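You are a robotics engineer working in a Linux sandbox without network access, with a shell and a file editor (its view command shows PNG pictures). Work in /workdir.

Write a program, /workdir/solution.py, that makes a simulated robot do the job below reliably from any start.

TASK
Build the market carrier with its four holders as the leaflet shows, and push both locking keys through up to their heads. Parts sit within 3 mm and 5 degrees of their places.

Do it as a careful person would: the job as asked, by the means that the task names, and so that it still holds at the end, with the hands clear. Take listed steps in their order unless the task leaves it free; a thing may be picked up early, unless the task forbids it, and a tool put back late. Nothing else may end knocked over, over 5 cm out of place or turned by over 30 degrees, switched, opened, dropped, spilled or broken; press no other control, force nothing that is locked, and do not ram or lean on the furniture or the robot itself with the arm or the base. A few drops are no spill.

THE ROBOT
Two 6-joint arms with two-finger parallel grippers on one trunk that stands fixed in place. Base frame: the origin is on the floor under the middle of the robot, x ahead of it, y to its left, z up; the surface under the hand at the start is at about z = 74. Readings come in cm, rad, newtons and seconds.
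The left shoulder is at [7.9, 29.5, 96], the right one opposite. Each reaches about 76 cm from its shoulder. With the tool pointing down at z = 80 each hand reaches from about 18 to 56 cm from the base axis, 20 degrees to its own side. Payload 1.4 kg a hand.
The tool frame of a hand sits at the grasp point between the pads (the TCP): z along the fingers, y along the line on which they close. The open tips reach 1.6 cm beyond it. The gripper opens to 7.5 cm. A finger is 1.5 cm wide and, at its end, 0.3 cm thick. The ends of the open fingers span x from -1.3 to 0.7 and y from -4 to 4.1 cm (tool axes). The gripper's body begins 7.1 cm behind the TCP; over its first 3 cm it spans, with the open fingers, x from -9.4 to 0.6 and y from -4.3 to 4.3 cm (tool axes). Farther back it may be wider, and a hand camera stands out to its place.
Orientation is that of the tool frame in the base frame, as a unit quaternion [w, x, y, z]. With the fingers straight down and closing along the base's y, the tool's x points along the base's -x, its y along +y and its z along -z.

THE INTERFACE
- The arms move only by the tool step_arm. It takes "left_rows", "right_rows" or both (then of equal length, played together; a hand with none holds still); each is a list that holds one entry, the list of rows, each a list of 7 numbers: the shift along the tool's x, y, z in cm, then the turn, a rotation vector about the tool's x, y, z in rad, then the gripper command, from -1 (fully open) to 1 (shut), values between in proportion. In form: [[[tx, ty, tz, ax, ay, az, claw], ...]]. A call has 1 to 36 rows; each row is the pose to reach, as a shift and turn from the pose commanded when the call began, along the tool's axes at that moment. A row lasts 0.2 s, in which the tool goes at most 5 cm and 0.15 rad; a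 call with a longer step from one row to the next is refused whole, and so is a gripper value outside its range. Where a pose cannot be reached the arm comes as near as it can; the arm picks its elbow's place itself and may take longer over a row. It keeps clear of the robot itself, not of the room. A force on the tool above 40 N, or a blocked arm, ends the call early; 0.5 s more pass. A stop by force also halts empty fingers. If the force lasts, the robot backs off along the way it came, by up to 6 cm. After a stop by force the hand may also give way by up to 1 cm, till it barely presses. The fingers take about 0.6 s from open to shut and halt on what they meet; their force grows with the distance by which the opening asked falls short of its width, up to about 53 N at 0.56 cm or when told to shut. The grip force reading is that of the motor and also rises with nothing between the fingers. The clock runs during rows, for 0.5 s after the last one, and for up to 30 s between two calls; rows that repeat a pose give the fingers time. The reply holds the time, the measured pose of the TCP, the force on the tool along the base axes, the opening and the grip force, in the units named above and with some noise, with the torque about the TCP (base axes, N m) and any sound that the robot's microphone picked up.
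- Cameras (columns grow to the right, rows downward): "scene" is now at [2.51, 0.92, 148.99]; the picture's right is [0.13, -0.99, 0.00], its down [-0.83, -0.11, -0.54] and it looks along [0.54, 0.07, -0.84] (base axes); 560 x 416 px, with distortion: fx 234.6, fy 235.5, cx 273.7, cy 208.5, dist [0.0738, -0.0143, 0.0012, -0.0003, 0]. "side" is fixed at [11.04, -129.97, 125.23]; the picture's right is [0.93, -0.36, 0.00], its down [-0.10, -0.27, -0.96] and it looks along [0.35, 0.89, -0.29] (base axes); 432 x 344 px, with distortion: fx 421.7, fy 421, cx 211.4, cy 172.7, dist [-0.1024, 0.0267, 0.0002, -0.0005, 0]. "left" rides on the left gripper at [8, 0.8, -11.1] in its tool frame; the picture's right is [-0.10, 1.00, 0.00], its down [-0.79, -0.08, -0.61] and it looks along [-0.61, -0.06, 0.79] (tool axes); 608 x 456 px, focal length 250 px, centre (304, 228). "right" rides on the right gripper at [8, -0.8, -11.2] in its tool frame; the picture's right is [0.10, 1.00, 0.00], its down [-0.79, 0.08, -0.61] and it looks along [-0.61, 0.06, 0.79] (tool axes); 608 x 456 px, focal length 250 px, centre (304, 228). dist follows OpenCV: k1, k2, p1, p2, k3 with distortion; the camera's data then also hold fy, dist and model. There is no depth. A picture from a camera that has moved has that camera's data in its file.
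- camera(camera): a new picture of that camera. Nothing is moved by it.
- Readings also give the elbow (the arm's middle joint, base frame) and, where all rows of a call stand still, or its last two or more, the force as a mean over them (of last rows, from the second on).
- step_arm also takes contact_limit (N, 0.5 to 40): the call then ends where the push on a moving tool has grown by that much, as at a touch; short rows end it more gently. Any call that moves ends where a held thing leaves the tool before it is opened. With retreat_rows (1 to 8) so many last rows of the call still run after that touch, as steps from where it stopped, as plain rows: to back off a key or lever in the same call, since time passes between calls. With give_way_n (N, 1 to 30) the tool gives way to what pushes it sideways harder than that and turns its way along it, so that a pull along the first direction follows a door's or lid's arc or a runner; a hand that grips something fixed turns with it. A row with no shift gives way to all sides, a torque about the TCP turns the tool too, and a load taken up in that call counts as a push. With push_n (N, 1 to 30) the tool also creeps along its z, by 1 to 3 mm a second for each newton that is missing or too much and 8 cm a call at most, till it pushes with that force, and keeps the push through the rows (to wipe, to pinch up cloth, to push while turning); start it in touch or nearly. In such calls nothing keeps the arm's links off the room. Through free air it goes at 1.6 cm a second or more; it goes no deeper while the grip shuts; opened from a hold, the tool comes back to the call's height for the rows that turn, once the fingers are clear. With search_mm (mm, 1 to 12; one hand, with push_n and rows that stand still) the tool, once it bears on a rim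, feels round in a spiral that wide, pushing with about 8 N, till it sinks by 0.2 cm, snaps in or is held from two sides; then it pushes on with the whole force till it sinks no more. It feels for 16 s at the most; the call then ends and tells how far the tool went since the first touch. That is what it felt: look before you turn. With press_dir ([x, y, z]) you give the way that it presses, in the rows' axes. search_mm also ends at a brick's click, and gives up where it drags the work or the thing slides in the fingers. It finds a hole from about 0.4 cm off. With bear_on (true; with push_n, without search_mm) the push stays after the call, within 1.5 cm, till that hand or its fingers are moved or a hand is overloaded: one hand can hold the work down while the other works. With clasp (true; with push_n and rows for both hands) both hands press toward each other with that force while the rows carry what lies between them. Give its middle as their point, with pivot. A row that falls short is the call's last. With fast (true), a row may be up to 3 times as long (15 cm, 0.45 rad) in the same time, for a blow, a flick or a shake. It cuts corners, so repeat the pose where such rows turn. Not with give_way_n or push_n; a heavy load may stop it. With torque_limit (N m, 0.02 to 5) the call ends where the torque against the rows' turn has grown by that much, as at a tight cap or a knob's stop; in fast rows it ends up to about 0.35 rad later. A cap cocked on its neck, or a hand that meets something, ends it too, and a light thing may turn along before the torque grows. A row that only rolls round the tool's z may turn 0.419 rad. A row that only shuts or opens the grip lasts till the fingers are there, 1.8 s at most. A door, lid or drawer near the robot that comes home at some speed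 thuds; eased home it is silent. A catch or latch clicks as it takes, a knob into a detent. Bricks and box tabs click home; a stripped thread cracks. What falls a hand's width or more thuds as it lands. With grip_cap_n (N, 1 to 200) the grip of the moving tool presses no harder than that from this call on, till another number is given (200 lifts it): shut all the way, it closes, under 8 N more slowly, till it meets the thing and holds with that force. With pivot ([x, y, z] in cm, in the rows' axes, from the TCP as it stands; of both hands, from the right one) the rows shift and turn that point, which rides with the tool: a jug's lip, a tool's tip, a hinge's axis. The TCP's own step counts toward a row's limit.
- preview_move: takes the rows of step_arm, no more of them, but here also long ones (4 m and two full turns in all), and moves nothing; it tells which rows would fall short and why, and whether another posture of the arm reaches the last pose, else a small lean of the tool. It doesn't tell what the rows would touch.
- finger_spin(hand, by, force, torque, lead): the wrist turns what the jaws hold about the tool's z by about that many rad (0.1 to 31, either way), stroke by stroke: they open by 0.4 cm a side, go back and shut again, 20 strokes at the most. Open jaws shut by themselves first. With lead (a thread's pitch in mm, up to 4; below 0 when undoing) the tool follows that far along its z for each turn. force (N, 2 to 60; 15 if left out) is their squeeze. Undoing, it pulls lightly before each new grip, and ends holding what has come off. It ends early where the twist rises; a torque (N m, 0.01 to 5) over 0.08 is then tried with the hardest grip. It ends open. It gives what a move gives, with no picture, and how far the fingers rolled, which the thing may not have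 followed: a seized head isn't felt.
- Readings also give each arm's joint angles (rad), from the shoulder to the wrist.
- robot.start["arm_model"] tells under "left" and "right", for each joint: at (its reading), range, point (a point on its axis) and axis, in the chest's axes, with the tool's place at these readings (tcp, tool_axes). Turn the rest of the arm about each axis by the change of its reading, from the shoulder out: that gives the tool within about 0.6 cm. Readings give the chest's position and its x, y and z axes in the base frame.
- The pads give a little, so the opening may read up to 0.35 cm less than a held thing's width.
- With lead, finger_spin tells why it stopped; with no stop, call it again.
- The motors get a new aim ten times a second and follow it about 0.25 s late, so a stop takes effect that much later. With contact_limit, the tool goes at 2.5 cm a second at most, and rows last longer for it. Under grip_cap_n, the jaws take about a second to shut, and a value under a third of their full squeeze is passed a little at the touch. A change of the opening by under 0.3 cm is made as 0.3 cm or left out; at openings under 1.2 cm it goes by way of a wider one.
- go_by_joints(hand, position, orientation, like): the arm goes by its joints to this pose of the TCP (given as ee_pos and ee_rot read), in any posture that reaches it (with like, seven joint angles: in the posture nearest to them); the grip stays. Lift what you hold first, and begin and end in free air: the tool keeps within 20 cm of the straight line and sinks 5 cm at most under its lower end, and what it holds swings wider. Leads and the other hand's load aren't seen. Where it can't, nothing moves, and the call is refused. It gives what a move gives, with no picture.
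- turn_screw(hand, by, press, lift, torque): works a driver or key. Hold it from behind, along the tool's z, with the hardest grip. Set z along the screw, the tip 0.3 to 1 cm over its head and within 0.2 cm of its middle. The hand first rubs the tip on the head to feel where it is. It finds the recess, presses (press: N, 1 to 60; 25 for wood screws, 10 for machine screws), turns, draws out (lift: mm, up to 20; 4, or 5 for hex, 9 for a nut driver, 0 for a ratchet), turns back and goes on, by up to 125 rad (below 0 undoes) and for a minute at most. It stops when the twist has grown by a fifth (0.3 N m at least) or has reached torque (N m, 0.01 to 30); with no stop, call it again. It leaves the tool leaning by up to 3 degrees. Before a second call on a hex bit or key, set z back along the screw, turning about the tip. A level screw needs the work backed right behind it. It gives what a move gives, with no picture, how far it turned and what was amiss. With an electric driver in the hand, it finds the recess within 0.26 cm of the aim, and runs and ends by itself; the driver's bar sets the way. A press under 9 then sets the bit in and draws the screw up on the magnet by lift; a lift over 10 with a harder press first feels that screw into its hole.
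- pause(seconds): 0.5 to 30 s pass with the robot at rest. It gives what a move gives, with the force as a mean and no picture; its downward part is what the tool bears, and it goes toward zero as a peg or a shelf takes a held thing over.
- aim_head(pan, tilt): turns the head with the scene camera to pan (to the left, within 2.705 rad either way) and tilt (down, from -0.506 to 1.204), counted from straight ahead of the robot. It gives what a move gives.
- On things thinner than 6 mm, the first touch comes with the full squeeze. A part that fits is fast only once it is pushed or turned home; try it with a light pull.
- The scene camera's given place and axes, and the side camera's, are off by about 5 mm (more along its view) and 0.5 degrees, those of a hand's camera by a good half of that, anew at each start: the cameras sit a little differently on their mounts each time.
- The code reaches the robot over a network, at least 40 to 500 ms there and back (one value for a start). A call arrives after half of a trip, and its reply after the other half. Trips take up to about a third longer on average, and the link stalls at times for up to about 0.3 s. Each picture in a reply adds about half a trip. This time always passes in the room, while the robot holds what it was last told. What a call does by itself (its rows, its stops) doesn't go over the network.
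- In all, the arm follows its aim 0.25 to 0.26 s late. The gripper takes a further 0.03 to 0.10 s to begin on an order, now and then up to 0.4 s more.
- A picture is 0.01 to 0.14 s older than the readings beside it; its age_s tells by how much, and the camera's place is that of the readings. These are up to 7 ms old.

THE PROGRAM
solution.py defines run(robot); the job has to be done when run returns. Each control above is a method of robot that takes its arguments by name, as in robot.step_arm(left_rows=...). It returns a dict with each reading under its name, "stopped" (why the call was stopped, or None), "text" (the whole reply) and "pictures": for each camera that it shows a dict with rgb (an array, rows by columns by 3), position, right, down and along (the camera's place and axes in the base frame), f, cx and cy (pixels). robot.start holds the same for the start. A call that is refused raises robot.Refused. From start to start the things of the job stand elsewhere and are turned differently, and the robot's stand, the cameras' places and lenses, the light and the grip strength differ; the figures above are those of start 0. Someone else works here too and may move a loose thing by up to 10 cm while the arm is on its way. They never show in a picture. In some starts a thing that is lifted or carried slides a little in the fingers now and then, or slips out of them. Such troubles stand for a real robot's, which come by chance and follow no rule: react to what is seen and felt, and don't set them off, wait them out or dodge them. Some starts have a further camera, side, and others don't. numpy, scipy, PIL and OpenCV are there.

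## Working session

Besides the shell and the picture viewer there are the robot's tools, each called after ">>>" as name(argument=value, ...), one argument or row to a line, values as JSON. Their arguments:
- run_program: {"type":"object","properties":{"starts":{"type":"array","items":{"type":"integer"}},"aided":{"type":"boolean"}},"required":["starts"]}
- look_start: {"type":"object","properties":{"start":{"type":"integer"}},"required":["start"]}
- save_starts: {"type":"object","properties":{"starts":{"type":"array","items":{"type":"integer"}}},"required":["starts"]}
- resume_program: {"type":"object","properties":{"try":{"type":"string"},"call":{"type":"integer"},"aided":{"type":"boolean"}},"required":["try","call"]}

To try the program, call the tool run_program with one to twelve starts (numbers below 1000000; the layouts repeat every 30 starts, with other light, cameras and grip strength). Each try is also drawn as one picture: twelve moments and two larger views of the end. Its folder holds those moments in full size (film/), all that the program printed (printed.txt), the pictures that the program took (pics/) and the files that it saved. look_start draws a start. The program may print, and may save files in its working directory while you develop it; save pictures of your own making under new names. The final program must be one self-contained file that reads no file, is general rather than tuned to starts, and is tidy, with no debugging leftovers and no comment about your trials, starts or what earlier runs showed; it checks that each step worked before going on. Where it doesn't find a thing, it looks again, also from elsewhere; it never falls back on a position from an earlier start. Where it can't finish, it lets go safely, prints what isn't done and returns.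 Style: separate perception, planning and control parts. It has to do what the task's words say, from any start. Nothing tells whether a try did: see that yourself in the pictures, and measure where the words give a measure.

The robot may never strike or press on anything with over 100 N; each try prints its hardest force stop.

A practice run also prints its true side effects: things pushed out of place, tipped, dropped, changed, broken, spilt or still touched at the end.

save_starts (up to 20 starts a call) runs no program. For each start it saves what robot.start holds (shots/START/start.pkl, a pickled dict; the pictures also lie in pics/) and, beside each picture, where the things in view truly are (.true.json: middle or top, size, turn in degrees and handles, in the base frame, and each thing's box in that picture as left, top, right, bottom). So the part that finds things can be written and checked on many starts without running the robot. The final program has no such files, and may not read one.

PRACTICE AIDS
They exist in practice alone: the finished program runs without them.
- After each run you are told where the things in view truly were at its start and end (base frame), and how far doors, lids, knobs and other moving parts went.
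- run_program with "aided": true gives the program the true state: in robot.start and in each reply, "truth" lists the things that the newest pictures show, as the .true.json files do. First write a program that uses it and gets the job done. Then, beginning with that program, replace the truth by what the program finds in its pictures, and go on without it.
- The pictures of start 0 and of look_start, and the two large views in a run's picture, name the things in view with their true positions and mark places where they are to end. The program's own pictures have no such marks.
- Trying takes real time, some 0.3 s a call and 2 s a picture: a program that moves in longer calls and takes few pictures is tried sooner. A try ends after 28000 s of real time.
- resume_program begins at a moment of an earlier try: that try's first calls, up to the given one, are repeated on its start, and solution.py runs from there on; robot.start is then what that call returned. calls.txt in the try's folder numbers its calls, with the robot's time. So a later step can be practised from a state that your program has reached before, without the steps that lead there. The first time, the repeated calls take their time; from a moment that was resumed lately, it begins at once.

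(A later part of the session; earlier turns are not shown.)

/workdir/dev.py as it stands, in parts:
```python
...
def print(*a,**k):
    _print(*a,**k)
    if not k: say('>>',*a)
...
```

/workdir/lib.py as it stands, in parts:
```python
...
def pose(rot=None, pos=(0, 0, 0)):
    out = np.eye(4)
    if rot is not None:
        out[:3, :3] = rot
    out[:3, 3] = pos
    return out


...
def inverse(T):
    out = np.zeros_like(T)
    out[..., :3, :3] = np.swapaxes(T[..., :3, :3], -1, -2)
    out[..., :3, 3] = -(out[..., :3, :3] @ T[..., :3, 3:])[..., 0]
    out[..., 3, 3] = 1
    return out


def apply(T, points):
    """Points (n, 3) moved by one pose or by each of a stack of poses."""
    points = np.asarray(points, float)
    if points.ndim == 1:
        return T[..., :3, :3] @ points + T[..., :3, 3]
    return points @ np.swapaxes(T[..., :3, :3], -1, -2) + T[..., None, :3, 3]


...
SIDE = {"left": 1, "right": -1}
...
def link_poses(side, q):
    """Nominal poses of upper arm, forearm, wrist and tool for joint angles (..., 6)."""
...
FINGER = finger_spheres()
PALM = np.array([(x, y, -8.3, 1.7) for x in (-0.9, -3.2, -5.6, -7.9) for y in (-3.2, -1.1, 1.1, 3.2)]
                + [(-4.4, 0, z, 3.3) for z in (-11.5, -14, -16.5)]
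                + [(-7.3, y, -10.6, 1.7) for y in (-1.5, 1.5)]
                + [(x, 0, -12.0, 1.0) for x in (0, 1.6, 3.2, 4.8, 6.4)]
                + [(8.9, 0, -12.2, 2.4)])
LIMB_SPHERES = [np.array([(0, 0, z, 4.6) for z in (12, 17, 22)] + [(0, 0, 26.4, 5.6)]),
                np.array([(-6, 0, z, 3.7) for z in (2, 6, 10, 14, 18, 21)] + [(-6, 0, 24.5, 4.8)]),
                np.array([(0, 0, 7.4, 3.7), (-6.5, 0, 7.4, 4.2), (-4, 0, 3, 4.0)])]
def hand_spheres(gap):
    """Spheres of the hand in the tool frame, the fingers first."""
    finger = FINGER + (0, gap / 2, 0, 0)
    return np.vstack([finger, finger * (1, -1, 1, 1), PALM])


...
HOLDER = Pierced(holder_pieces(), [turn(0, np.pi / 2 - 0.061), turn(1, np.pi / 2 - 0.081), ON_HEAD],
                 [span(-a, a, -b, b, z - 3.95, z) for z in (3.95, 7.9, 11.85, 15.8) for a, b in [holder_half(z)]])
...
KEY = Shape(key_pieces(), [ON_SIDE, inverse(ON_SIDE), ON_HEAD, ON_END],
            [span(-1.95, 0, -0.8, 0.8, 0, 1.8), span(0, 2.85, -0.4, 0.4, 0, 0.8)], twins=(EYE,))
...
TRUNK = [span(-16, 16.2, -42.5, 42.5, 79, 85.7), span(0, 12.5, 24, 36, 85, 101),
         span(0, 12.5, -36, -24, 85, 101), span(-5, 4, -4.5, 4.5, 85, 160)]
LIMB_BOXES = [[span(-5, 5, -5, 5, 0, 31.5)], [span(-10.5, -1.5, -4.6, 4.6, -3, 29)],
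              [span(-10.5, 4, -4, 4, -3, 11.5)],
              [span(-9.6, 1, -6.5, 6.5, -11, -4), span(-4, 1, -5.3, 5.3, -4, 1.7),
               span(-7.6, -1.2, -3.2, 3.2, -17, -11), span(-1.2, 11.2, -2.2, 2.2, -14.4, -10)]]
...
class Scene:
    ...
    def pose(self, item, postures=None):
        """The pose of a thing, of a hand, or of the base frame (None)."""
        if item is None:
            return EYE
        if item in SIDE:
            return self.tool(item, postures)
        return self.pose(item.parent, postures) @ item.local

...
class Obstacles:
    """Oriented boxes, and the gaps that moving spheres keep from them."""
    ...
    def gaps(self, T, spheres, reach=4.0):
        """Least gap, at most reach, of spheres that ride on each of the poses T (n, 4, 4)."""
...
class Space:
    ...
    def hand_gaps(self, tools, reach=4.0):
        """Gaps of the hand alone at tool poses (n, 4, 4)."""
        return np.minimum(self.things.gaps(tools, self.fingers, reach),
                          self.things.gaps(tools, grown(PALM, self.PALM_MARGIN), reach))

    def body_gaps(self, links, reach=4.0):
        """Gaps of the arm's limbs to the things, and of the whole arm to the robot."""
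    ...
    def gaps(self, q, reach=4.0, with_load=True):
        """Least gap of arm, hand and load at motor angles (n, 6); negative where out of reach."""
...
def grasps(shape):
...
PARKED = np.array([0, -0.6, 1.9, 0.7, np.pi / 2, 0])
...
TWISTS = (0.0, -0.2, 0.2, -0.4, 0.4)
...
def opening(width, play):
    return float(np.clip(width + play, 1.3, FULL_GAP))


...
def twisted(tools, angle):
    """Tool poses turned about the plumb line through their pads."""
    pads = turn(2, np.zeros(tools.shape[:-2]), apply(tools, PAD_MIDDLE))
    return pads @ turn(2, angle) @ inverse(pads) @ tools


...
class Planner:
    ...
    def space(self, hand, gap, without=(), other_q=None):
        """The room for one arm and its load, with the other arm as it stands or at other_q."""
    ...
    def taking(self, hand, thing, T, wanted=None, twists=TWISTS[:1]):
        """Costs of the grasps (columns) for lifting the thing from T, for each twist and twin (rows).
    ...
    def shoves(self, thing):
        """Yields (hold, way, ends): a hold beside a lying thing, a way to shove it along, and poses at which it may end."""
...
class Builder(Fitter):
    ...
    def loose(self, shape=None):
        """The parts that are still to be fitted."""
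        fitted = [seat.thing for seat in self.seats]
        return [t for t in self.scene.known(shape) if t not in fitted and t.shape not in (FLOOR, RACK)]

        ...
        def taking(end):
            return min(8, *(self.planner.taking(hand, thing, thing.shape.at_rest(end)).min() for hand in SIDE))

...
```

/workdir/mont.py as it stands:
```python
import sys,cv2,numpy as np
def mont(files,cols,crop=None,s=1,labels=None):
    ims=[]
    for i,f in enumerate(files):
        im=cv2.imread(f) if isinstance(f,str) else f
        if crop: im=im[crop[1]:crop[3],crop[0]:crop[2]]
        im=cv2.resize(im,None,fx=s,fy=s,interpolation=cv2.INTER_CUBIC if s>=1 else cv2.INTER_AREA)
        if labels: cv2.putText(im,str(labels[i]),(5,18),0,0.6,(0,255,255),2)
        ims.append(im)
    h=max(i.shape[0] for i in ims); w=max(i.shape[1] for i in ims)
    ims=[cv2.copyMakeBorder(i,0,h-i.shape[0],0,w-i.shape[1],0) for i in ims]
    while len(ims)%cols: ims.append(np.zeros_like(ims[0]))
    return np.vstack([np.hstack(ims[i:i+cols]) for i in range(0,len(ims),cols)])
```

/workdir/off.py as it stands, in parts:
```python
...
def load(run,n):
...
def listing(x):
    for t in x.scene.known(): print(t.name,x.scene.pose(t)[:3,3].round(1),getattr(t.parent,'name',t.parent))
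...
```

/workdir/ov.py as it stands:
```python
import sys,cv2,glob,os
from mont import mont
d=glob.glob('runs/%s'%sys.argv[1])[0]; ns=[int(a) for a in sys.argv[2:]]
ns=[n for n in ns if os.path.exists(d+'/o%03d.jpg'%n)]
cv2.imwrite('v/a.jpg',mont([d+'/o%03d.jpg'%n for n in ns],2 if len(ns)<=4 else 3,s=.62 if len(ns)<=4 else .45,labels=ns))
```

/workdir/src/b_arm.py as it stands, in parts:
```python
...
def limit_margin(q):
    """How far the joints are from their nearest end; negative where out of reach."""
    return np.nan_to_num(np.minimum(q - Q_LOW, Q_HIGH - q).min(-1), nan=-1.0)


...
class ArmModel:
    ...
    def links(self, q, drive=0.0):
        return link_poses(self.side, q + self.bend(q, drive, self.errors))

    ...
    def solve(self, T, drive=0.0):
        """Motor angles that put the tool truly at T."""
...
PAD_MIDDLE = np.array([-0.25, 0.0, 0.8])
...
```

```bash
cd /workdir && ls runs/029_start29/*.pkl | tr '\n' ' ' | sed 's/runs.029_start29.//g'; cat > q1.py <<'E'
from off import *
x=load('029_start29',681); listing(x)
th=x.loose(HOLDER)[0]; T=x.scene.pose(th); print(T)
G=grasps(HOLDER); P=x.planner
for k,tw in enumerate(HOLDER.twins):
    tools=T@tw@G.poses; m=x.scene.arms['left']; q=m.solve(tools); mg=limit_margin(q)
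    for i in np.flatnonzero(mg>0):
        sp=P.space('left',opening(G.widths[i],1.5),[th],PARKED); L=m.links(q[i:i+1])
        hg,bg=sp.hand_gaps(L[3])[0],sp.body_gaps(L)[0]
        if hg>-1.5: print(k,apply(G.poses[i],PAD_MIDDLE).round(1),'z',tools[i,:3,2].round(1),'x',tools[i,:3,0].round(1),'m%.2f hand%.1f body%.1f'%(mg[i],hg,bg))
E
python3 q1.py; cat src/b_arm.py | sed -n 1,174p
```

```text
log.pkl s0041.pkl s0068.pkl s0095.pkl s0123.pkl s0139.pkl s0173.pkl s0209.pkl s0249.pkl s0278.pkl s0310.pkl s0344.pkl s0382.pkl s0424.pkl s0461.pkl s0498.pkl s0539.pkl s0567.pkl s0604.pkl s0646.pkl s0681.pkl s0710.pkl s0740.pkl s0772.pkl s0807.pkl s0839.pkl s0871.pkl s0908.pkl s0910.pkl s0940.pkl s0974.pkl s1007.pkl s1041.pkl s1076.pkl s1106.pkl s1140.pkl s1142.pkl s1143.pkl s1144.pkl s1145.pkl s1146.pkl s1147.pkl carrier floor [46.3 -1.7 74. ] None
rack [ 53.5 -35.   74. ] None
cross divider [46.2 -1.7 75.8] carrier floor
long divider [36.9 -1.2 75. ] carrier floor
long divider [46.3 -1.8 75. ] carrier floor
long divider [55.7 -2.3 75. ] carrier floor
stall card [ 38.5 -29.8  75.4] rack
holder [50.8 -7.7 75.7] carrier floor
holder [40.9 -7.1 75.8] carrier floor
holder [67.5 22.6 77.1] None
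holder [51.6  3.4 75.8] carrier floor
upright [ 70.3 -45.3  74. ] None
upright [ 42.5 -48.4  74. ] None
handle bar [ 32.7 -43.5  74. ] None
seat block [40.9 -7.1 74.8] carrier floor
seat block [51.6  3.6 74.8] carrier floor
seat block [41.6  4.2 74.8] carrier floor
seat block [50.9 -7.7 74.8] carrier floor
locking key [43.2 21.3 74. ] None
locking key [39.3 26.1 74. ] None
[[ 0.22 -0.06  0.97 67.49]
 [ 0.98  0.01 -0.22 22.62]
 [ 0.    1.    0.06 77.08]
 [ 0.    0.    0.    1.  ]]
0 [0.  2.9 2.6] z [ 1.  -0.2  0.1] x [-0.2 -1.  -0. ] m0.03 hand-0.3 body-2.5
0 [0.  2.9 2.6] z [0.8 0.5 0.1] x [ 0.5 -0.8  0.1] m0.09 hand-0.6 body-2.3
0 [0.  2.9 2.6] z [0.9 0.3 0.1] x [ 0.3 -1.   0.1] m0.01 hand-0.6 body-4.1
0 [0.  2.9 2.6] z [1.  0.  0.1] x [-0.  1. -0.] m0.07 hand-0.2 body-2.6
0 [0.  2.9 2.6] z [ 0.7 -0.7  0.1] x [0.7 0.7 0.1] m0.03 hand-0.6 body-2.7
1 [ 0.  -2.9  2.6] z [ 1.  -0.2  0.1] x [-0.2 -1.  -0. ] m0.03 hand-0.3 body-2.5
1 [ 0.  -2.9  2.6] z [0.8 0.5 0.1] x [ 0.5 -0.8  0.1] m0.09 hand-0.6 body-2.3
1 [ 0.  -2.9  2.6] z [0.9 0.3 0.1] x [ 0.3 -1.   0.1] m0.01 hand-0.6 body-4.1
1 [ 0.  -2.9  2.6] z [1.  0.  0.1] x [-0.  1. -0.] m0.07 hand-0.2 body-2.6
1 [ 0.  -2.9  2.6] z [ 0.7 -0.7  0.1] x [0.7 0.7 0.1] m0.03 hand-0.6 body-2.7
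# ======================================================================================
# The arm's model
# ======================================================================================

SIDE = {"left": 1, "right": -1}
OTHER = {"left": "right", "right": "left"}
Q_LOW = np.array([-2.583, -1.536, 0.40, -1.536, 0.035, -2.059])
Q_HIGH = np.array([3.019, 2.059, 3.054, 1.536, 3.107, 2.059])
FULL_GAP = 7.5


def link_poses(side, q):
    """Nominal poses of upper arm, forearm, wrist and tool for joint angles (..., 6)."""
    q = np.asarray(q, float)
    upper = turn(2, -side * q[..., 0], (6, 30 * side, 96)) @ turn(1, q[..., 1], (2, 0, 0))
    fore = upper @ turn(1, q[..., 2], (0, 0, 26.4))
    wrist = fore @ turn(1, q[..., 3], (-6, 0, 24.5))
    tool = (wrist @ turn(0, -side * (q[..., 4] - np.pi / 2), (0, 0, 7.4))
            @ turn(2, -side * q[..., 5]) @ shift(4.4, 0, 16.65))
    return upper, fore, wrist, tool


def joint_angles(side, T):
    """Nominal joint angles for tool poses (..., 4, 4); NaN where out of reach."""
    w = apply(T, (-4.4, 0, -16.65)) - (6, 30 * side, 96)
    azimuth = np.arctan2(w[..., 1], w[..., 0])
    local = turn(2, -azimuth) @ T
    pitch = (np.arctan2(local[..., 0, 2], local[..., 2, 2]) + 0.5) % (2 * np.pi) - 0.5
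    swing = np.arcsin(np.clip(-local[..., 1, 2], -1, 1))
    out = np.hypot(w[..., 0], w[..., 1]) - 2 - 7.4 * np.sin(pitch)
    up = w[..., 2] - 7.4 * np.cos(pitch)
    a, b, crank = 26.4, np.hypot(24.5, 6), np.arctan2(6, 24.5)
    cosine = (out ** 2 + up ** 2 - a * a - b * b) / (2 * a * b)
    bend = np.arccos(np.where(np.abs(cosine) <= 1.03, np.clip(cosine, -1, 1), np.nan))
    shoulder = np.arctan2(out, up) - np.arctan2(b * np.sin(bend), a + b * np.cos(bend))
    rest = turn(0, -swing) @ turn(1, -pitch) @ local
    roll = np.arctan2(rest[..., 1, 0], rest[..., 0, 0])
    return np.stack([-side * azimuth, shoulder, bend + crank, pitch - shoulder - bend - crank,
                     np.pi / 2 - side * swing, -side * roll], -1)


def limit_margin(q):
    """How far the joints are from their nearest end; negative where out of reach."""
    return np.nan_to_num(np.minimum(q - Q_LOW, Q_HIGH - q).min(-1), nan=-1.0)


LEVERS = np.array([55.0, 55.0, 45.0, 28.0, 22.0, 14.0])


def travel(a, b):
    """About how far (cm) the hand's outermost points go between two postures."""
    return np.linalg.norm((np.asarray(b) - a) * LEVERS, axis=-1)


def gravity_torques(q):
    """Approximate torques (N m) that the arm's weight puts on its joints."""
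    pitch = q[..., 1] + q[..., 2] + q[..., 3]
    swing = q[..., 4] - np.pi / 2
    wrist = (0.95 + 0.45 * np.cos(swing)) * np.sin(pitch)
    elbow = wrist + 4.6 * np.sin(q[..., 1] + q[..., 2] - 0.27)
    shoulder = elbow + 8.0 * np.sin(q[..., 1])
    zero = np.zeros_like(pitch)
    return np.stack([zero, shoulder, elbow, wrist, 0.45 * np.sin(swing) * np.cos(pitch), zero], -1)


def joint_twists(side, q):
    """The tool's nominal motion in the base frame (rows) for each joint (columns)."""
    upper, fore, wrist, tool = link_poses(side, q)
    foot, centre = np.broadcast_to(shift(6, 30 * side), upper.shape), wrist @ shift(z=7.4)
    points = np.stack([T[..., :3, 3] for T in (foot, upper, fore, wrist, centre, centre)], -1)
    axes = np.stack([-side * foot[..., :3, 2], *[upper[..., :3, 1]] * 3, -side * wrist[..., :3, 0], -side * tool[..., :3, 2]], -1)
    return np.concatenate([np.cross(points, axes, axis=-2), axes], -2)


class ArmModel:
    """Where an arm truly is for given motor angles.

    The errors are a shift and turn of the whole arm, the joints' zeros, their sag under load,
    their play, the camera's seat on the hand, and a small rest that drifts with the posture.
    The first acts through the joints, by MOST_BEND at the most, and so fades near full stretch.
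    Perception estimates them as the work goes on.
    """

    WHOLE, ZERO, SAG, PLAY, SEAT, DRIFT = (slice(i, i + 6) for i in range(0, 36, 6))
    MOST_BEND = 0.11
    SPREAD = np.r_[0.8, 0.7, 0.5, 0.012, 0.016, 0.018,
                   0.015, 0.015, 0.015, 0.035, 0.035, 0.06,
                   1e-6, 0.002, 0.002, 0.012, 0.015, 1e-6,
                   [0.001] * 6,
                   0.25, 0.25, 0.25, 0.004, 0.004, 0.004,
                   0.0014, 0.0012, 0.0014, 0.0016, 0.0016, 0.0018]

    def __init__(self, hand, camera_seat):
        self.side = SIDE[hand]
        self.nominal_seat = camera_seat
        self.to_base = adjoint(shift(6, 30 * self.side, 90))
        self.errors = np.zeros(36)
        self.errors[self.PLAY] = (-0.002, -0.001, 0, 0, 0, 0)

    def bend(self, q, drive, errors):
        """True less motor angles; drive is the side, -1 to 1, on which each joint's play is taken up."""
        twists = joint_twists(self.side, np.clip(np.nan_to_num(q), Q_LOW, Q_HIGH))
        motion = np.broadcast_arrays(errors[..., self.WHOLE] @ self.to_base.T, q)[0]
        whole = np.linalg.solve(twists, motion[..., None])[..., 0]
        whole /= (1 + ((whole / self.MOST_BEND) ** 20).max(-1, keepdims=True)) ** 0.05
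        whole[..., 0] += self.side * errors[..., 5]
        return (whole + errors[..., self.ZERO] + errors[..., self.DRIFT] + errors[..., self.PLAY] * drive
                + errors[..., self.SAG] * gravity_torques(q))

    def seat(self):
        """The camera's pose in the tool frame."""
        return self.nominal_seat @ from_vector(self.errors[self.SEAT])

    def links(self, q, drive=0.0):
        return link_poses(self.side, q + self.bend(q, drive, self.errors))

    def tool(self, q, drive=0.0):
        return self.links(q, drive)[3]

    def solve(self, T, drive=0.0):
        """Motor angles that put the tool truly at T."""
        true = joint_angles(self.side, T)
        q, near = true.copy(), limit_margin(true) > -0.25
        drive = np.broadcast_to(drive, q.shape)[near]
        for _ in range(4):
            q[near] = true[near] - self.bend(q[near], drive, self.errors)
        return q

    def twists(self, q):
        """The tool's motion in the base frame (rows) for each joint's (columns)."""
        return to_vector(self.tool(q + 1e-5 * np.eye(6)) @ inverse(self.tool(q))).T * 1e5

    def sensitivity(self, q, drive):
        """The tool's motion in the base frame (rows) for each of the errors (columns)."""
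        bends = self.bend(q, drive, self.errors + 1e-5 * np.eye(37, 36))
        return joint_twists(self.side, q + bends[36]) @ (bends[:36] - bends[36]).T * 1e5


PAD_MIDDLE = np.array([-0.25, 0.0, 0.8])

# A finger's outline: at each z of the tool, the x of its back edge and its thickness.
FINGER_OUTLINE = np.array([(1.42, -0.9, 0.36), (1.0, -1.1, 0.42), (0.5, -1.35, 0.5),
                           (-0.1, -1.7, 0.66), (-0.9, -2.2, 0.9), (-1.9, -2.8, 1.3),
                           (-3.1, -3.8, 1.8), (-4.5, -5.6, 2.3), (-6.1, -8.9, 2.6)])


def finger_spheres():
    """Spheres (x, y, z, radius) that fill the +y finger, with its pad at y = 0."""
    out = []
    for z, back, thick in FINGER_OUTLINE:
        radius = thick / 2
        first, last = 0.65 - radius, back + radius - 0.1
        for x in np.linspace(first, last, int((first - last) / max(1.3 * radius, 0.4)) + 2):
            out.append((x, radius, z, radius))
    return np.array(out)


FINGER = finger_spheres()
PALM = np.array([(x, y, -8.3, 1.7) for x in (-0.9, -3.2, -5.6, -7.9) for y in (-3.2, -1.1, 1.1, 3.2)]
                + [(-4.4, 0, z, 3.3) for z in (-11.5, -14, -16.5)]
                + [(-7.3, y, -10.6, 1.7) for y in (-1.5, 1.5)]
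                + [(x, 0, -12.0, 1.0) for x in (0, 1.6, 3.2, 4.8, 6.4)]
                + [(8.9, 0, -12.2, 2.4)])
LIMB_SPHERES = [np.array([(0, 0, z, 4.6) for z in (12, 17, 22)] + [(0, 0, 26.4, 5.6)]),
                np.array([(-6, 0, z, 3.7) for z in (2, 6, 10, 14, 18, 21)] + [(-6, 0, 24.5, 4.8)]),
                np.array([(0, 0, 7.4, 3.7), (-6.5, 0, 7.4, 4.2), (-4, 0, 3, 4.0)])]


def hand_spheres(gap):
    """Spheres of the hand in the tool frame, the fingers first."""
    finger = FINGER + (0, gap / 2, 0, 0)
    return np.vstack([finger, finger * (1, -1, 1, 1), PALM])
```

```bash
cd /workdir && grep -n -B42 -A22 "REACH #841" runs/029_start2/trace.txt | cut -c1-170; sed -n '841,852p' runs/029_start2/calls.txt | cut -c1-100
```

```text
510-    o352r 134/155 fl 88/102 #793 [1.2 -0.5 27.8|-0.3 -1.0 0.2] sway[ 1.3 -0.5 -0.1] 
511-    worked True #793 [1.2 -0.5 27.8|-0.3 -1.0 0.2] sway[ 1.3 -0.5 -0.1] F[ 4. -1.  1.]
512-    start #793 [1.2 -0.5 27.8|-0.3 -1.0 0.2] sway[ 1.3 -0.5 -0.1] 
513-    o353l 73/83 fl - #795 [1.1 -0.5 1.2|-0.1 0.1 -0.1] sway[-0. -0. -0.] 
514-    o354r 110/129 fl 84/101 #796 [-0.7 0.1 1.4|-0.1 0.0 -0.2] sway[ 1.6 -0.6  0. ] 
515-    worked True #796 [-0.7 0.1 1.4|-0.1 0.0 -0.2] sway[ 1.6 -0.6  0. ] F[ 0. -1.  7.]
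516-    o355l 97/124 fl - #802 [0.0 -0.2 0.2|0.0 0.0 -0.1] sway[ 0.8 -0.6  0. ] 
517-    o356r 120/145 fl 85/100 #803 [-0.5 0.2 0.4|0.0 -0.0 -0.1] sway[ 0.4 -0.9  0. ] 
518-  DONE handle bar tries 1 short 0.00 [41.5, 7.9, 94.4] 87.0 0 [93.6, 95.2]
519-REACH #803 t1595 locking key [18.9 16.  76.8] left c7.56 w1.9 [-1.   1.3  2. ] z [-0.3 -0.4 -0.9]
520-    o357s - fl 59/66 #806
521-    o358l 45/50 fl 105/143 #808
522-    o359s - fl 53/59 #809
523-    o360l 37/41 fl 95/123 #811
524-    o361s - fl 54/60 #812
525-    ! 814 None {'left hand out of reach, approached as far as the arm can': "row 5 (row 5: the arm would meet the robot's body; short by 0.8 cm and 0.0 rad)"}
526->> Mishap: the left arm fell short
527-RECOVER #814
528-  AIM #816 left [ 35.  30. 116.]
529-    o362s - fl 59/66 #817
530-REACH #817 t1632 locking key [18.8 16.  76.8] left c7.66 w1.9 [-1.   1.3  2. ] z [-0.3 -0.4 -0.9]
531-    o363s - fl 60/66 #818
532-    o364l 46/52 fl 112/158 #820
533-    o365s - fl 53/60 #821
534-    o366l 35/41 fl 96/123 #823
535-    o367s - fl 55/61 #824
536-    ! 826 None {'left hand out of reach, approached as far as the arm can': "row 5 (row 5: the arm would meet the robot's body; short by 0.3 cm and 0.0 rad)"}
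537->> Mishap: the left arm fell short
538-RECOVER #826
539-  AIM #828 left [ 35.  30. 116.]
540-    o368s - fl 60/67 #829
541-REACH #829 t1657 locking key [18.9 16.  76.7] left c7.58 w1.9 [-1.   1.3  2. ] z [-0.3 -0.4 -0.9]
542-    o369s - fl 60/67 #830
543-    o370l 35/40 fl 108/137 #832
544-    o371s - fl 56/62 #833
545-    o372l 37/42 fl 99/122 #835
546-    o373s - fl 55/61 #836
547-    ! 838 None {'left hand out of reach, approached as far as the arm can': "row 4 (row 4: the arm would meet the robot's body; short by 0.8 cm and 0.0 rad)"}
548->> Mishap: the left arm fell short
549-RECOVER #838
550-  AIM #840 left [ 35.  30. 116.]
551-    o374s - fl 60/66 #841
552:REACH #841 t1682 locking key [18.9 16.  76.7] left c7.67 w1.9 [-1.   1.3  2. ] z [-0.3 -0.4 -0.9]
553-    o375s - fl 60/66 #842
554-    o376l 41/44 fl 111/145 #844
555-    o377s - fl 54/61 #845
556-    o378l 38/42 fl 95/117 #847
557-    o379s - fl 55/62 #848
558-    ! 850 None {'left hand out of reach, approached as far as the arm can': "row 3 (row 3: the arm would meet the robot's body; short by 0.6 cm and 0.0 rad)"}
559->> Mishap: the left arm fell short
560-RECOVER #850
561-  AIM #852 left [ 35.  30. 116.]
562-    o380s - fl 60/67 #853
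563-REACH #853 t1705 locking key [18.9 15.9 76.7] left c7.95 w1.9 [-1.   1.3  2. ] z [-0.3 -0.4 -0.9]
564-    o381s - fl 60/67 #854
565-    o382l 48/54 fl 93/131 #856
566-    o383s - fl 53/60 #857
567-    o384l 36/40 fl 98/117 #859
568-    o385s - fl 56/62 #860
569-    ! 862 None {'left hand out of reach, approached as far as the arm can': "row 3 (row 3: the arm would meet the robot's body; short by 0.7 cm and 0.0 rad)"}
570->> Mishap: the left arm fell short
571-RECOVER #862
572-  AIM #864 left [ 35.  30. 116.]
573-    o386s - fl 59/67 #865
574-REACH #865 t1730 locking key [18.9 16.  76.7] left c7.61 w1.9 [-1.   1.3  2. ] z [-0.3 -0.4 -0.9]
841 1682.2 s camera
842 1684.2 s camera
843 1690.5 s step_arm
844 1690.8 s camera
845 1691.7 s camera
846 1694.4 s step_arm
847 1694.7 s camera
848 1695.5 s camera
849 1697.1 s step_arm
850 1698.5 s step_arm
851 1704.4 s step_arm
852 1705.4 s go_by_joints
```

```bash
cd /workdir && grep -B6 -A3 "out of the right arm" runs/029_start2/trace.txt | cut -c1-170; grep -h "would meet" runs/0*/trace.txt | cut -c1-150 | wc -l; cat > q2.py <<'E'
from off import *
import re
for f in sorted(glob.glob('runs/0*/trace.txt')):
    for l in open(f):
        if 'would meet' in l:
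            n=int(l.split()[1]); hand='left' if "'left" in l else 'right'
            if not os.path.exists(f.replace('trace.txt','log.pkl')): continue
            L=pickle.load(open(f.replace('trace.txt','log.pkl'),'rb'))
            prev=[e for e in L if e[1]==hand and e[0]<=n][-1]
            links=link_poses(SIDE[hand],prev[2][None]); O=Obstacles(TRUNK); hs=hand_spheres(prev[6])
            own=Obstacles(LIMB_BOXES[0]).gaps(inverse(links[0])@links[3],hs,9)
            print(f[5:-10],n,prev[0],hand,links[3][0,:3,3].round(1),prev[2].round(2),'fore %.1f wrist %.1f fing %.1f palm %.1f cam %.1f own %.1f'%(O.gaps(links[1],LIMB_SPHERES[1],9)[0],O.gaps(links[2],LIMB_SPHERES[2],9)[0],O.gaps(links[3],hs[:2*len(FINGER)],9)[0],O.gaps(links[3],PALM[:-6],9)[0],O.gaps(links[3],PALM[-6:],9)[0],own[0]),l[l.index('"row'):][:8],l[l.index('would meet'):][10:55])
E
python3 q2.py
```

```text
    worked False #462 [-0.8 -0.9 12.5|0.2 4.6 0.6]  F[-7. -5. 11.]
    start #462 [-0.8 -0.9 12.5|0.2 4.6 0.6]  
    o193r 37/57 fl 296/337 #465 [1.0 -0.8 10.4|0.1 1.5 0.5]  
    o194l 72/97 fl 86/103 #466 [-0.6 -0.8 12.1|0.2 4.8 0.4]  
    worked False #466 [-0.6 -0.8 12.1|0.2 4.8 0.4]  F[-7. -7.  9.]
   try 2
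>> Mishap: a pose is out of the right arm's reach
RECOVER #470
  SET [ 41.2 -43.2  74. ] up1
    o195r 36/52 fl - #474
12Traceback (most recent call last):
  File "/workdir/q2.py", line 12, in <module>
    print(f[5:-10],n,prev[0],hand,links[3][0,:3,3].round(1),prev[2].round(2),'fore %.1f wrist %.1f fing %.1f palm %.1f cam %.1f own %.1f'%(O.gaps(links[1],LIMB_SPHERES[1],9)[0],O.gaps(links[2],LIMB_SPHERES[2],9)[0],O.gaps(links[3],hs[:2*len(FINGER)],9)[0],O.gaps(links[3],PALM[:-6],9)[0],O.gaps(links[3],PALM[-6:],9)[0],own[0]),l[l.index('"row'):][:8],l[l.index('would meet'):][10:55])
                                                                                                                                                                                                                                                                                                                                          ~~~~~~~^^^^^^^^
ValueError: substring not found
```

```bash
cd /workdir && sed -i "s/l\[l.index('\"row'):\]\[:8\],//" q2.py && python3 q2.py; grep -B32 "out of the right arm" runs/029_start2/trace.txt | cut -c1-150
```

```text
025_start2 862 859 right [30.9  5.9 74.7] [ 1.02  0.96  1.36  0.74  1.6  -0.43] fore 9.0 wrist 9.0 fing 9.0 palm 9.0 cam 9.0 own 9.0  the other arm; short by 0.7 cm and 0.017 rad
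025_start2 863 859 right [30.9  5.9 74.7] [ 1.02  0.96  1.36  0.74  1.6  -0.43] fore 9.0 wrist 9.0 fing 9.0 palm 9.0 cam 9.0 own 9.0  the other arm; short by 0.6 cm and 0.017 rad
028_start22 179 178 right [22.4  2.9 80.3] [ 1.15  0.62  1.73  0.73  1.54 -0.48] fore 8.0 wrist 9.0 fing 0.0 palm 2.0 cam 6.0 own 9.0  the robot's body; short by 1.7 cm and 0.035 
029_start2 814 813 left [19.6 17.  79.7] [0.17 0.36 2.49 0.57 1.11 0.89] fore 9.0 wrist 9.0 fing 0.0 palm 2.0 cam 6.0 own 6.0  the robot's body; short by 0.8 cm and 0.0 ra
029_start2 826 825 left [19.9 16.8 80.4] [0.16 0.35 2.49 0.59 1.08 0.89] fore 9.0 wrist 9.0 fing 0.0 palm 2.0 cam 6.0 own 6.0  the robot's body; short by 0.3 cm and 0.0 ra
029_start2 838 837 left [19.4 16.4 79.5] [0.19 0.38 2.5  0.54 1.08 0.9 ] fore 9.0 wrist 8.0 fing 0.0 palm 2.0 cam 6.0 own 6.0  the robot's body; short by 0.8 cm and 0.0 ra
029_start2 850 849 left [19.2 16.2 79. ] [0.2  0.39 2.51 0.51 1.08 0.91] fore 9.0 wrist 8.0 fing 0.0 palm 2.0 cam 6.0 own 7.0  the robot's body; short by 0.6 cm and 0.0 ra
029_start2 862 861 left [19.2 16.7 78.8] [0.19 0.39 2.51 0.51 1.11 0.9 ] fore 9.0 wrist 8.0 fing 0.0 palm 2.0 cam 5.0 own 6.0  the robot's body; short by 0.7 cm and 0.0 ra
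029_start2 874 873 left [19.6 17.  79.6] [0.17 0.37 2.49 0.57 1.11 0.88] fore 9.0 wrist 9.0 fing 0.0 palm 2.0 cam 6.0 own 6.0  the robot's body; short by 0.6 cm and 0.0 ra
029_start2 886 885 left [19.7 16.4 79.5] [0.18 0.38 2.5  0.53 1.08 0.89] fore 9.0 wrist 9.0 fing 0.0 palm 2.0 cam 6.0 own 6.0  the robot's body; short by 0.4 cm and 0.0 ra
029_start2 898 897 left [19.4 16.3 79.1] [0.19 0.39 2.51 0.52 1.08 0.9 ] fore 9.0 wrist 8.0 fing 0.0 palm 2.0 cam 6.0 own 6.0  the robot's body; short by 0.4 cm and 0.0 ra
029_start2 911 910 left [20.1 16.4 78.8] [0.17 0.4  2.51 0.48 1.07 0.91] fore 9.0 wrist 8.0 fing 1.0 palm 2.0 cam 5.0 own 7.0  the robot's body; short by 0.6 cm and 0.0 ra
REACH #429 t866 cross divider [ 34.6 -26.   78.4] right c1.85 w0.7 [2.6 0.  3. ] z [ 0.3 -0.1 -1. ]
    o175s 21/28 fl 107/120 #432
    o176r 46/68 fl 113/123 #434
    o177s 22/28 fl 108/122 #435
    o178r 50/96 fl 126/135 #437
    o179s 10/13 fl 107/121 #438
    at [0.4 -4.4 0.3|-6.6 0.7 1.5]
    o180r 53/72 fl 129/137 #443
    held [-1.3 0.1 0.1|-0.7 0.7 0.3] gap 0.67
  INSERT [0.  0.  1.8] z [ 0.3 -0.  -1. ]
    o181r 54/72 fl 172/182 #445 [-26.7 45.5 71.5|-0.3 0.5 0.2]  
    o182s - fl 94/105 #446 [-26.7 45.5 71.5|-0.3 0.5 0.2]  
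    o183r 57/72 fl 260/294 #448 [0.6 1.5 60.7|0.1 -0.1 -0.3]  
    o184s - fl 78/87 #449 [0.6 1.5 60.7|0.1 -0.1 -0.3]  
    o185r 56/72 fl 264/290 #451 [0.5 1.6 60.3|0.0 -0.1 -0.3]  
    o186l 100/136 fl 92/113 #452 [1.5 1.8 62.5|-0.0 -0.0 -0.3]  
   try 1
    o187r 54/70 fl 261/292 #454 [0.1 0.3 42.7|0.2 -0.2 0.0]  
    o188l 101/143 fl 78/97 #455 [0.3 0.4 43.0|0.3 -0.1 -0.0]  
    start #455 [0.3 0.4 43.0|0.3 -0.1 -0.0]  
    o189r 46/65 fl 225/289 #457 [0.1 -1.0 11.7|0.2 1.3 0.8]  
    o190l 81/108 fl 86/102 #458 [-1.0 -1.0 13.0|0.3 4.4 0.8]  
    worked False #458 [-1.0 -1.0 13.0|0.3 4.4 0.8]  F[-1.  1. 11.]
    start #458 [-1.0 -1.0 13.0|0.3 4.4 0.8]  
    o191r 46/65 fl 255/311 #461 [0.3 -1.0 10.7|0.2 1.3 0.6]  
    o192l 75/102 fl 87/103 #462 [-0.8 -0.9 12.5|0.2 4.6 0.6]  
    worked False #462 [-0.8 -0.9 12.5|0.2 4.6 0.6]  F[-7. -5. 11.]
    start #462 [-0.8 -0.9 12.5|0.2 4.6 0.6]  
    o193r 37/57 fl 296/337 #465 [1.0 -0.8 10.4|0.1 1.5 0.5]  
    o194l 72/97 fl 86/103 #466 [-0.6 -0.8 12.1|0.2 4.8 0.4]  
    worked False #466 [-0.6 -0.8 12.1|0.2 4.8 0.4]  F[-7. -7.  9.]
   try 2
>> Mishap: a pose is out of the right arm's reach
```

```bash
cd /workdir && sed -i "s/,9)/,9.)/g" q2.py && python3 q2.py | cut -c1-140 | tail -10; cat > q3.py <<'E'
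from off import *
x=load('029_start2',803); P=x.planner; G=grasps(KEY)
for th in x.loose(KEY):
  T=x.scene.pose(th); print(T[:3,3],T[:3,0])
  for hand in SIDE:
    c=P.taking(hand,th,T,None,TWISTS)+G.costs; m=x.scene.arms[hand]
    for r,i in sorted(zip(*np.nonzero(c<np.inf)),key=lambda k:c[k])[:8]:
        tool=twisted(T@G.poses[i],TWISTS[r]); q=m.solve(tool); N=link_poses(SIDE[hand],q[None])[3]; hs=hand_spheres(opening(G.widths[i],1.5+6*abs(TWISTS[r])))
        print(hand,'c%.1f'%c[r,i],TWISTS[r],'w',G.widths[i],'z',tool[:3,2].round(1),'y',tool[:3,1].round(1),'true %.1f nominal %.1f full %.1f'%(Obstacles(TRUNK).gaps(tool[None],hs)[0],Obstacles(TRUNK).gaps(N,hs)[0],Obstacles(TRUNK).gaps(N,hand_spheres(7.5))[0]),'m%.2f'%limit_margin(q))
E
python3 q3.py; grep -h "REACH.*key" runs/02[3-6]_start2/trace.txt | cut -c1-120
```

```text
028_start22 179 178 right [22.4  2.9 80.3] [ 1.15  0.62  1.73  0.73  1.54 -0.48] fore 8.6 wrist 9.0 fing 0.6 palm 2.5 cam 6.7 own 9.0  the r
029_start2 814 813 left [19.6 17.  79.7] [0.17 0.36 2.49 0.57 1.11 0.89] fore 9.0 wrist 9.0 fing 0.8 palm 2.7 cam 6.7 own 6.8  the robot's b
029_start2 826 825 left [19.9 16.8 80.4] [0.16 0.35 2.49 0.59 1.08 0.89] fore 9.0 wrist 9.0 fing 0.9 palm 2.9 cam 7.0 own 6.8  the robot's b
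029_start2 838 837 left [19.4 16.4 79.5] [0.19 0.38 2.5  0.54 1.08 0.9 ] fore 9.0 wrist 8.9 fing 0.6 palm 2.5 cam 6.6 own 6.9  the robot's b
029_start2 850 849 left [19.2 16.2 79. ] [0.2  0.39 2.51 0.51 1.08 0.91] fore 9.0 wrist 8.5 fing 0.6 palm 2.2 cam 6.1 own 7.0  the robot's b
029_start2 862 861 left [19.2 16.7 78.8] [0.19 0.39 2.51 0.51 1.11 0.9 ] fore 9.0 wrist 8.5 fing 0.6 palm 2.2 cam 5.8 own 6.9  the robot's b
029_start2 874 873 left [19.6 17.  79.6] [0.17 0.37 2.49 0.57 1.11 0.88] fore 9.0 wrist 9.0 fing 0.8 palm 2.7 cam 6.7 own 6.8  the robot's b
029_start2 886 885 left [19.7 16.4 79.5] [0.18 0.38 2.5  0.53 1.08 0.89] fore 9.0 wrist 9.0 fing 0.9 palm 2.7 cam 6.6 own 6.9  the robot's b
029_start2 898 897 left [19.4 16.3 79.1] [0.19 0.39 2.51 0.52 1.08 0.9 ] fore 9.0 wrist 8.7 fing 0.7 palm 2.4 cam 6.2 own 7.0  the robot's b
029_start2 911 910 left [20.1 16.4 78.8] [0.17 0.4  2.51 0.48 1.07 0.91] fore 9.0 wrist 8.8 fing 1.4 palm 2.8 cam 5.9 own 7.2  the robot's b
[18.38 14.34 73.98] [ 0.63 -0.78  0.  ]
left c7.2 0.2 w 1.95 z [-0.3 -0.4 -0.9] y [-0.8  0.6 -0. ] true 0.4 nominal 0.2 full -0.8 m0.48
[19.   21.81 73.98] [-0.12  0.99  0.  ]
left c4.7 0.4 w 1.95 z [-0.4 -0.3 -0.9] y [-0.5  0.9  0. ] true 1.5 nominal 1.6 full 1.3 m0.66
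left c6.5 0.4 w 1.95 z [-0.4 -0.3 -0.9] y [-0.5  0.9  0. ] true 2.0 nominal 2.1 full 1.7 m0.68
left c8.8 0.4 w 1.95 z [-0.4 -0.3 -0.9] y [-0.5  0.9  0. ] true 2.7 nominal 2.8 full 2.4 m0.71
REACH #40 t120 locking key [18.  15.  76.2] right c5.89 w1.6 [-1.   0.   1.4] z [-0.4  0.2 -0.9]
```

```bash
cd /workdir && python3 ov.py 029_start1 168 169 170 171; cat > q1.py <<'E'
from off import *
x=load(sys.argv[1],int(sys.argv[2])); SH=globals()[sys.argv[3]]
th=[t for t in x.loose(SH) if t.parent is not x.stock.rack][0]; T=x.scene.pose(th); print(T,th.parent)
G=grasps(SH); P=x.planner; out=[]
for hand in SIDE:
  for k,tw in enumerate(SH.twins[:1]):
    tools=T@tw@G.poses; m=x.scene.arms[hand]; q=m.solve(tools); mg=limit_margin(q)
    for i in np.flatnonzero(mg>0):
        sp=P.space(hand,opening(G.widths[i],1.5),[th],PARKED); L=m.links(q[i:i+1])
        hg,bg=sp.hand_gaps(L[3])[0],sp.body_gaps(L)[0]
        out.append((-min(hg,bg),'%s %s w%.1f z %s y %s m%.2f hand%.1f body%.1f'%(hand,apply(G.poses[i],PAD_MIDDLE).round(1),G.widths[i],tools[i,:3,2].round(1),tools[i,:3,1].round(1),mg[i],hg,bg)))
for _,s in sorted(out)[:14]: print(s)
print(len(list(P.shoves(th))))
E
python3 q1.py 029_start1 422 LONG
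```

```text
[[-1.    0.    0.   45.15]
 [-0.    0.5  -0.87 -9.16]
 [-0.   -0.87 -0.5  76.84]
 [ 0.    0.    0.    1.  ]] None
left [9.  0.  1.2] w0.8 z [ 0.7 -0.6 -0.4] y [ 0.   0.5 -0.9] m0.25 hand-0.9 body1.1
right [9.  0.  1.2] w0.8 z [ 0.7 -0.6 -0.4] y [ 0.   0.5 -0.9] m0.37 hand-0.9 body1.6
left [9.  0.  1.2] w0.8 z [ 0.5 -0.8 -0.4] y [ 0.   0.5 -0.9] m0.44 hand-0.9 body2.6
right [9.  0.  1.2] w0.8 z [ 0.5 -0.8 -0.4] y [ 0.   0.5 -0.9] m0.24 hand-0.9 body0.2
right [9.  0.  1.2] w0.8 z [ 0.9 -0.4 -0.2] y [ 0.   0.5 -0.9] m0.23 hand-0.9 body2.0
right [9.  0.  1.2] w0.8 z [ 0.5 -0.8 -0.4] y [-0.  -0.5  0.9] m0.10 hand-0.9 body-0.7
left [7.  0.  1.2] w0.8 z [ 0.3 -0.8 -0.5] y [-0.  -0.5  0.9] m0.11 hand-1.0 body4.0
right [7.  0.  1.2] w0.8 z [ 0.3 -0.8 -0.5] y [-0.  -0.5  0.9] m0.10 hand-1.0 body-0.5
left [7.  0.  1.2] w0.8 z [ 0.7 -0.6 -0.4] y [ 0.   0.5 -0.9] m0.29 hand-1.0 body2.8
right [7.  0.  1.2] w0.8 z [ 0.7 -0.6 -0.4] y [ 0.   0.5 -0.9] m0.35 hand-1.0 body1.8
left [9.  0.  1.2] w0.8 z [ 0.3 -0.8 -0.5] y [-0.  -0.5  0.9] m0.14 hand-1.0 body2.4
right [9.  0.  1.2] w0.8 z [ 0.3 -0.8 -0.5] y [-0.  -0.5  0.9] m0.12 hand-1.0 body0.1
left [7.  0.  1.2] w0.8 z [ 0.5 -0.8 -0.4] y [-0.  -0.5  0.9] m0.19 hand-1.1 body0.5
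right [7.  0.  1.2] w0.8 z [ 0.5 -0.8 -0.4] y [-0.  -0.5  0.9] m0.04 hand-1.1 body-0.5
13
```

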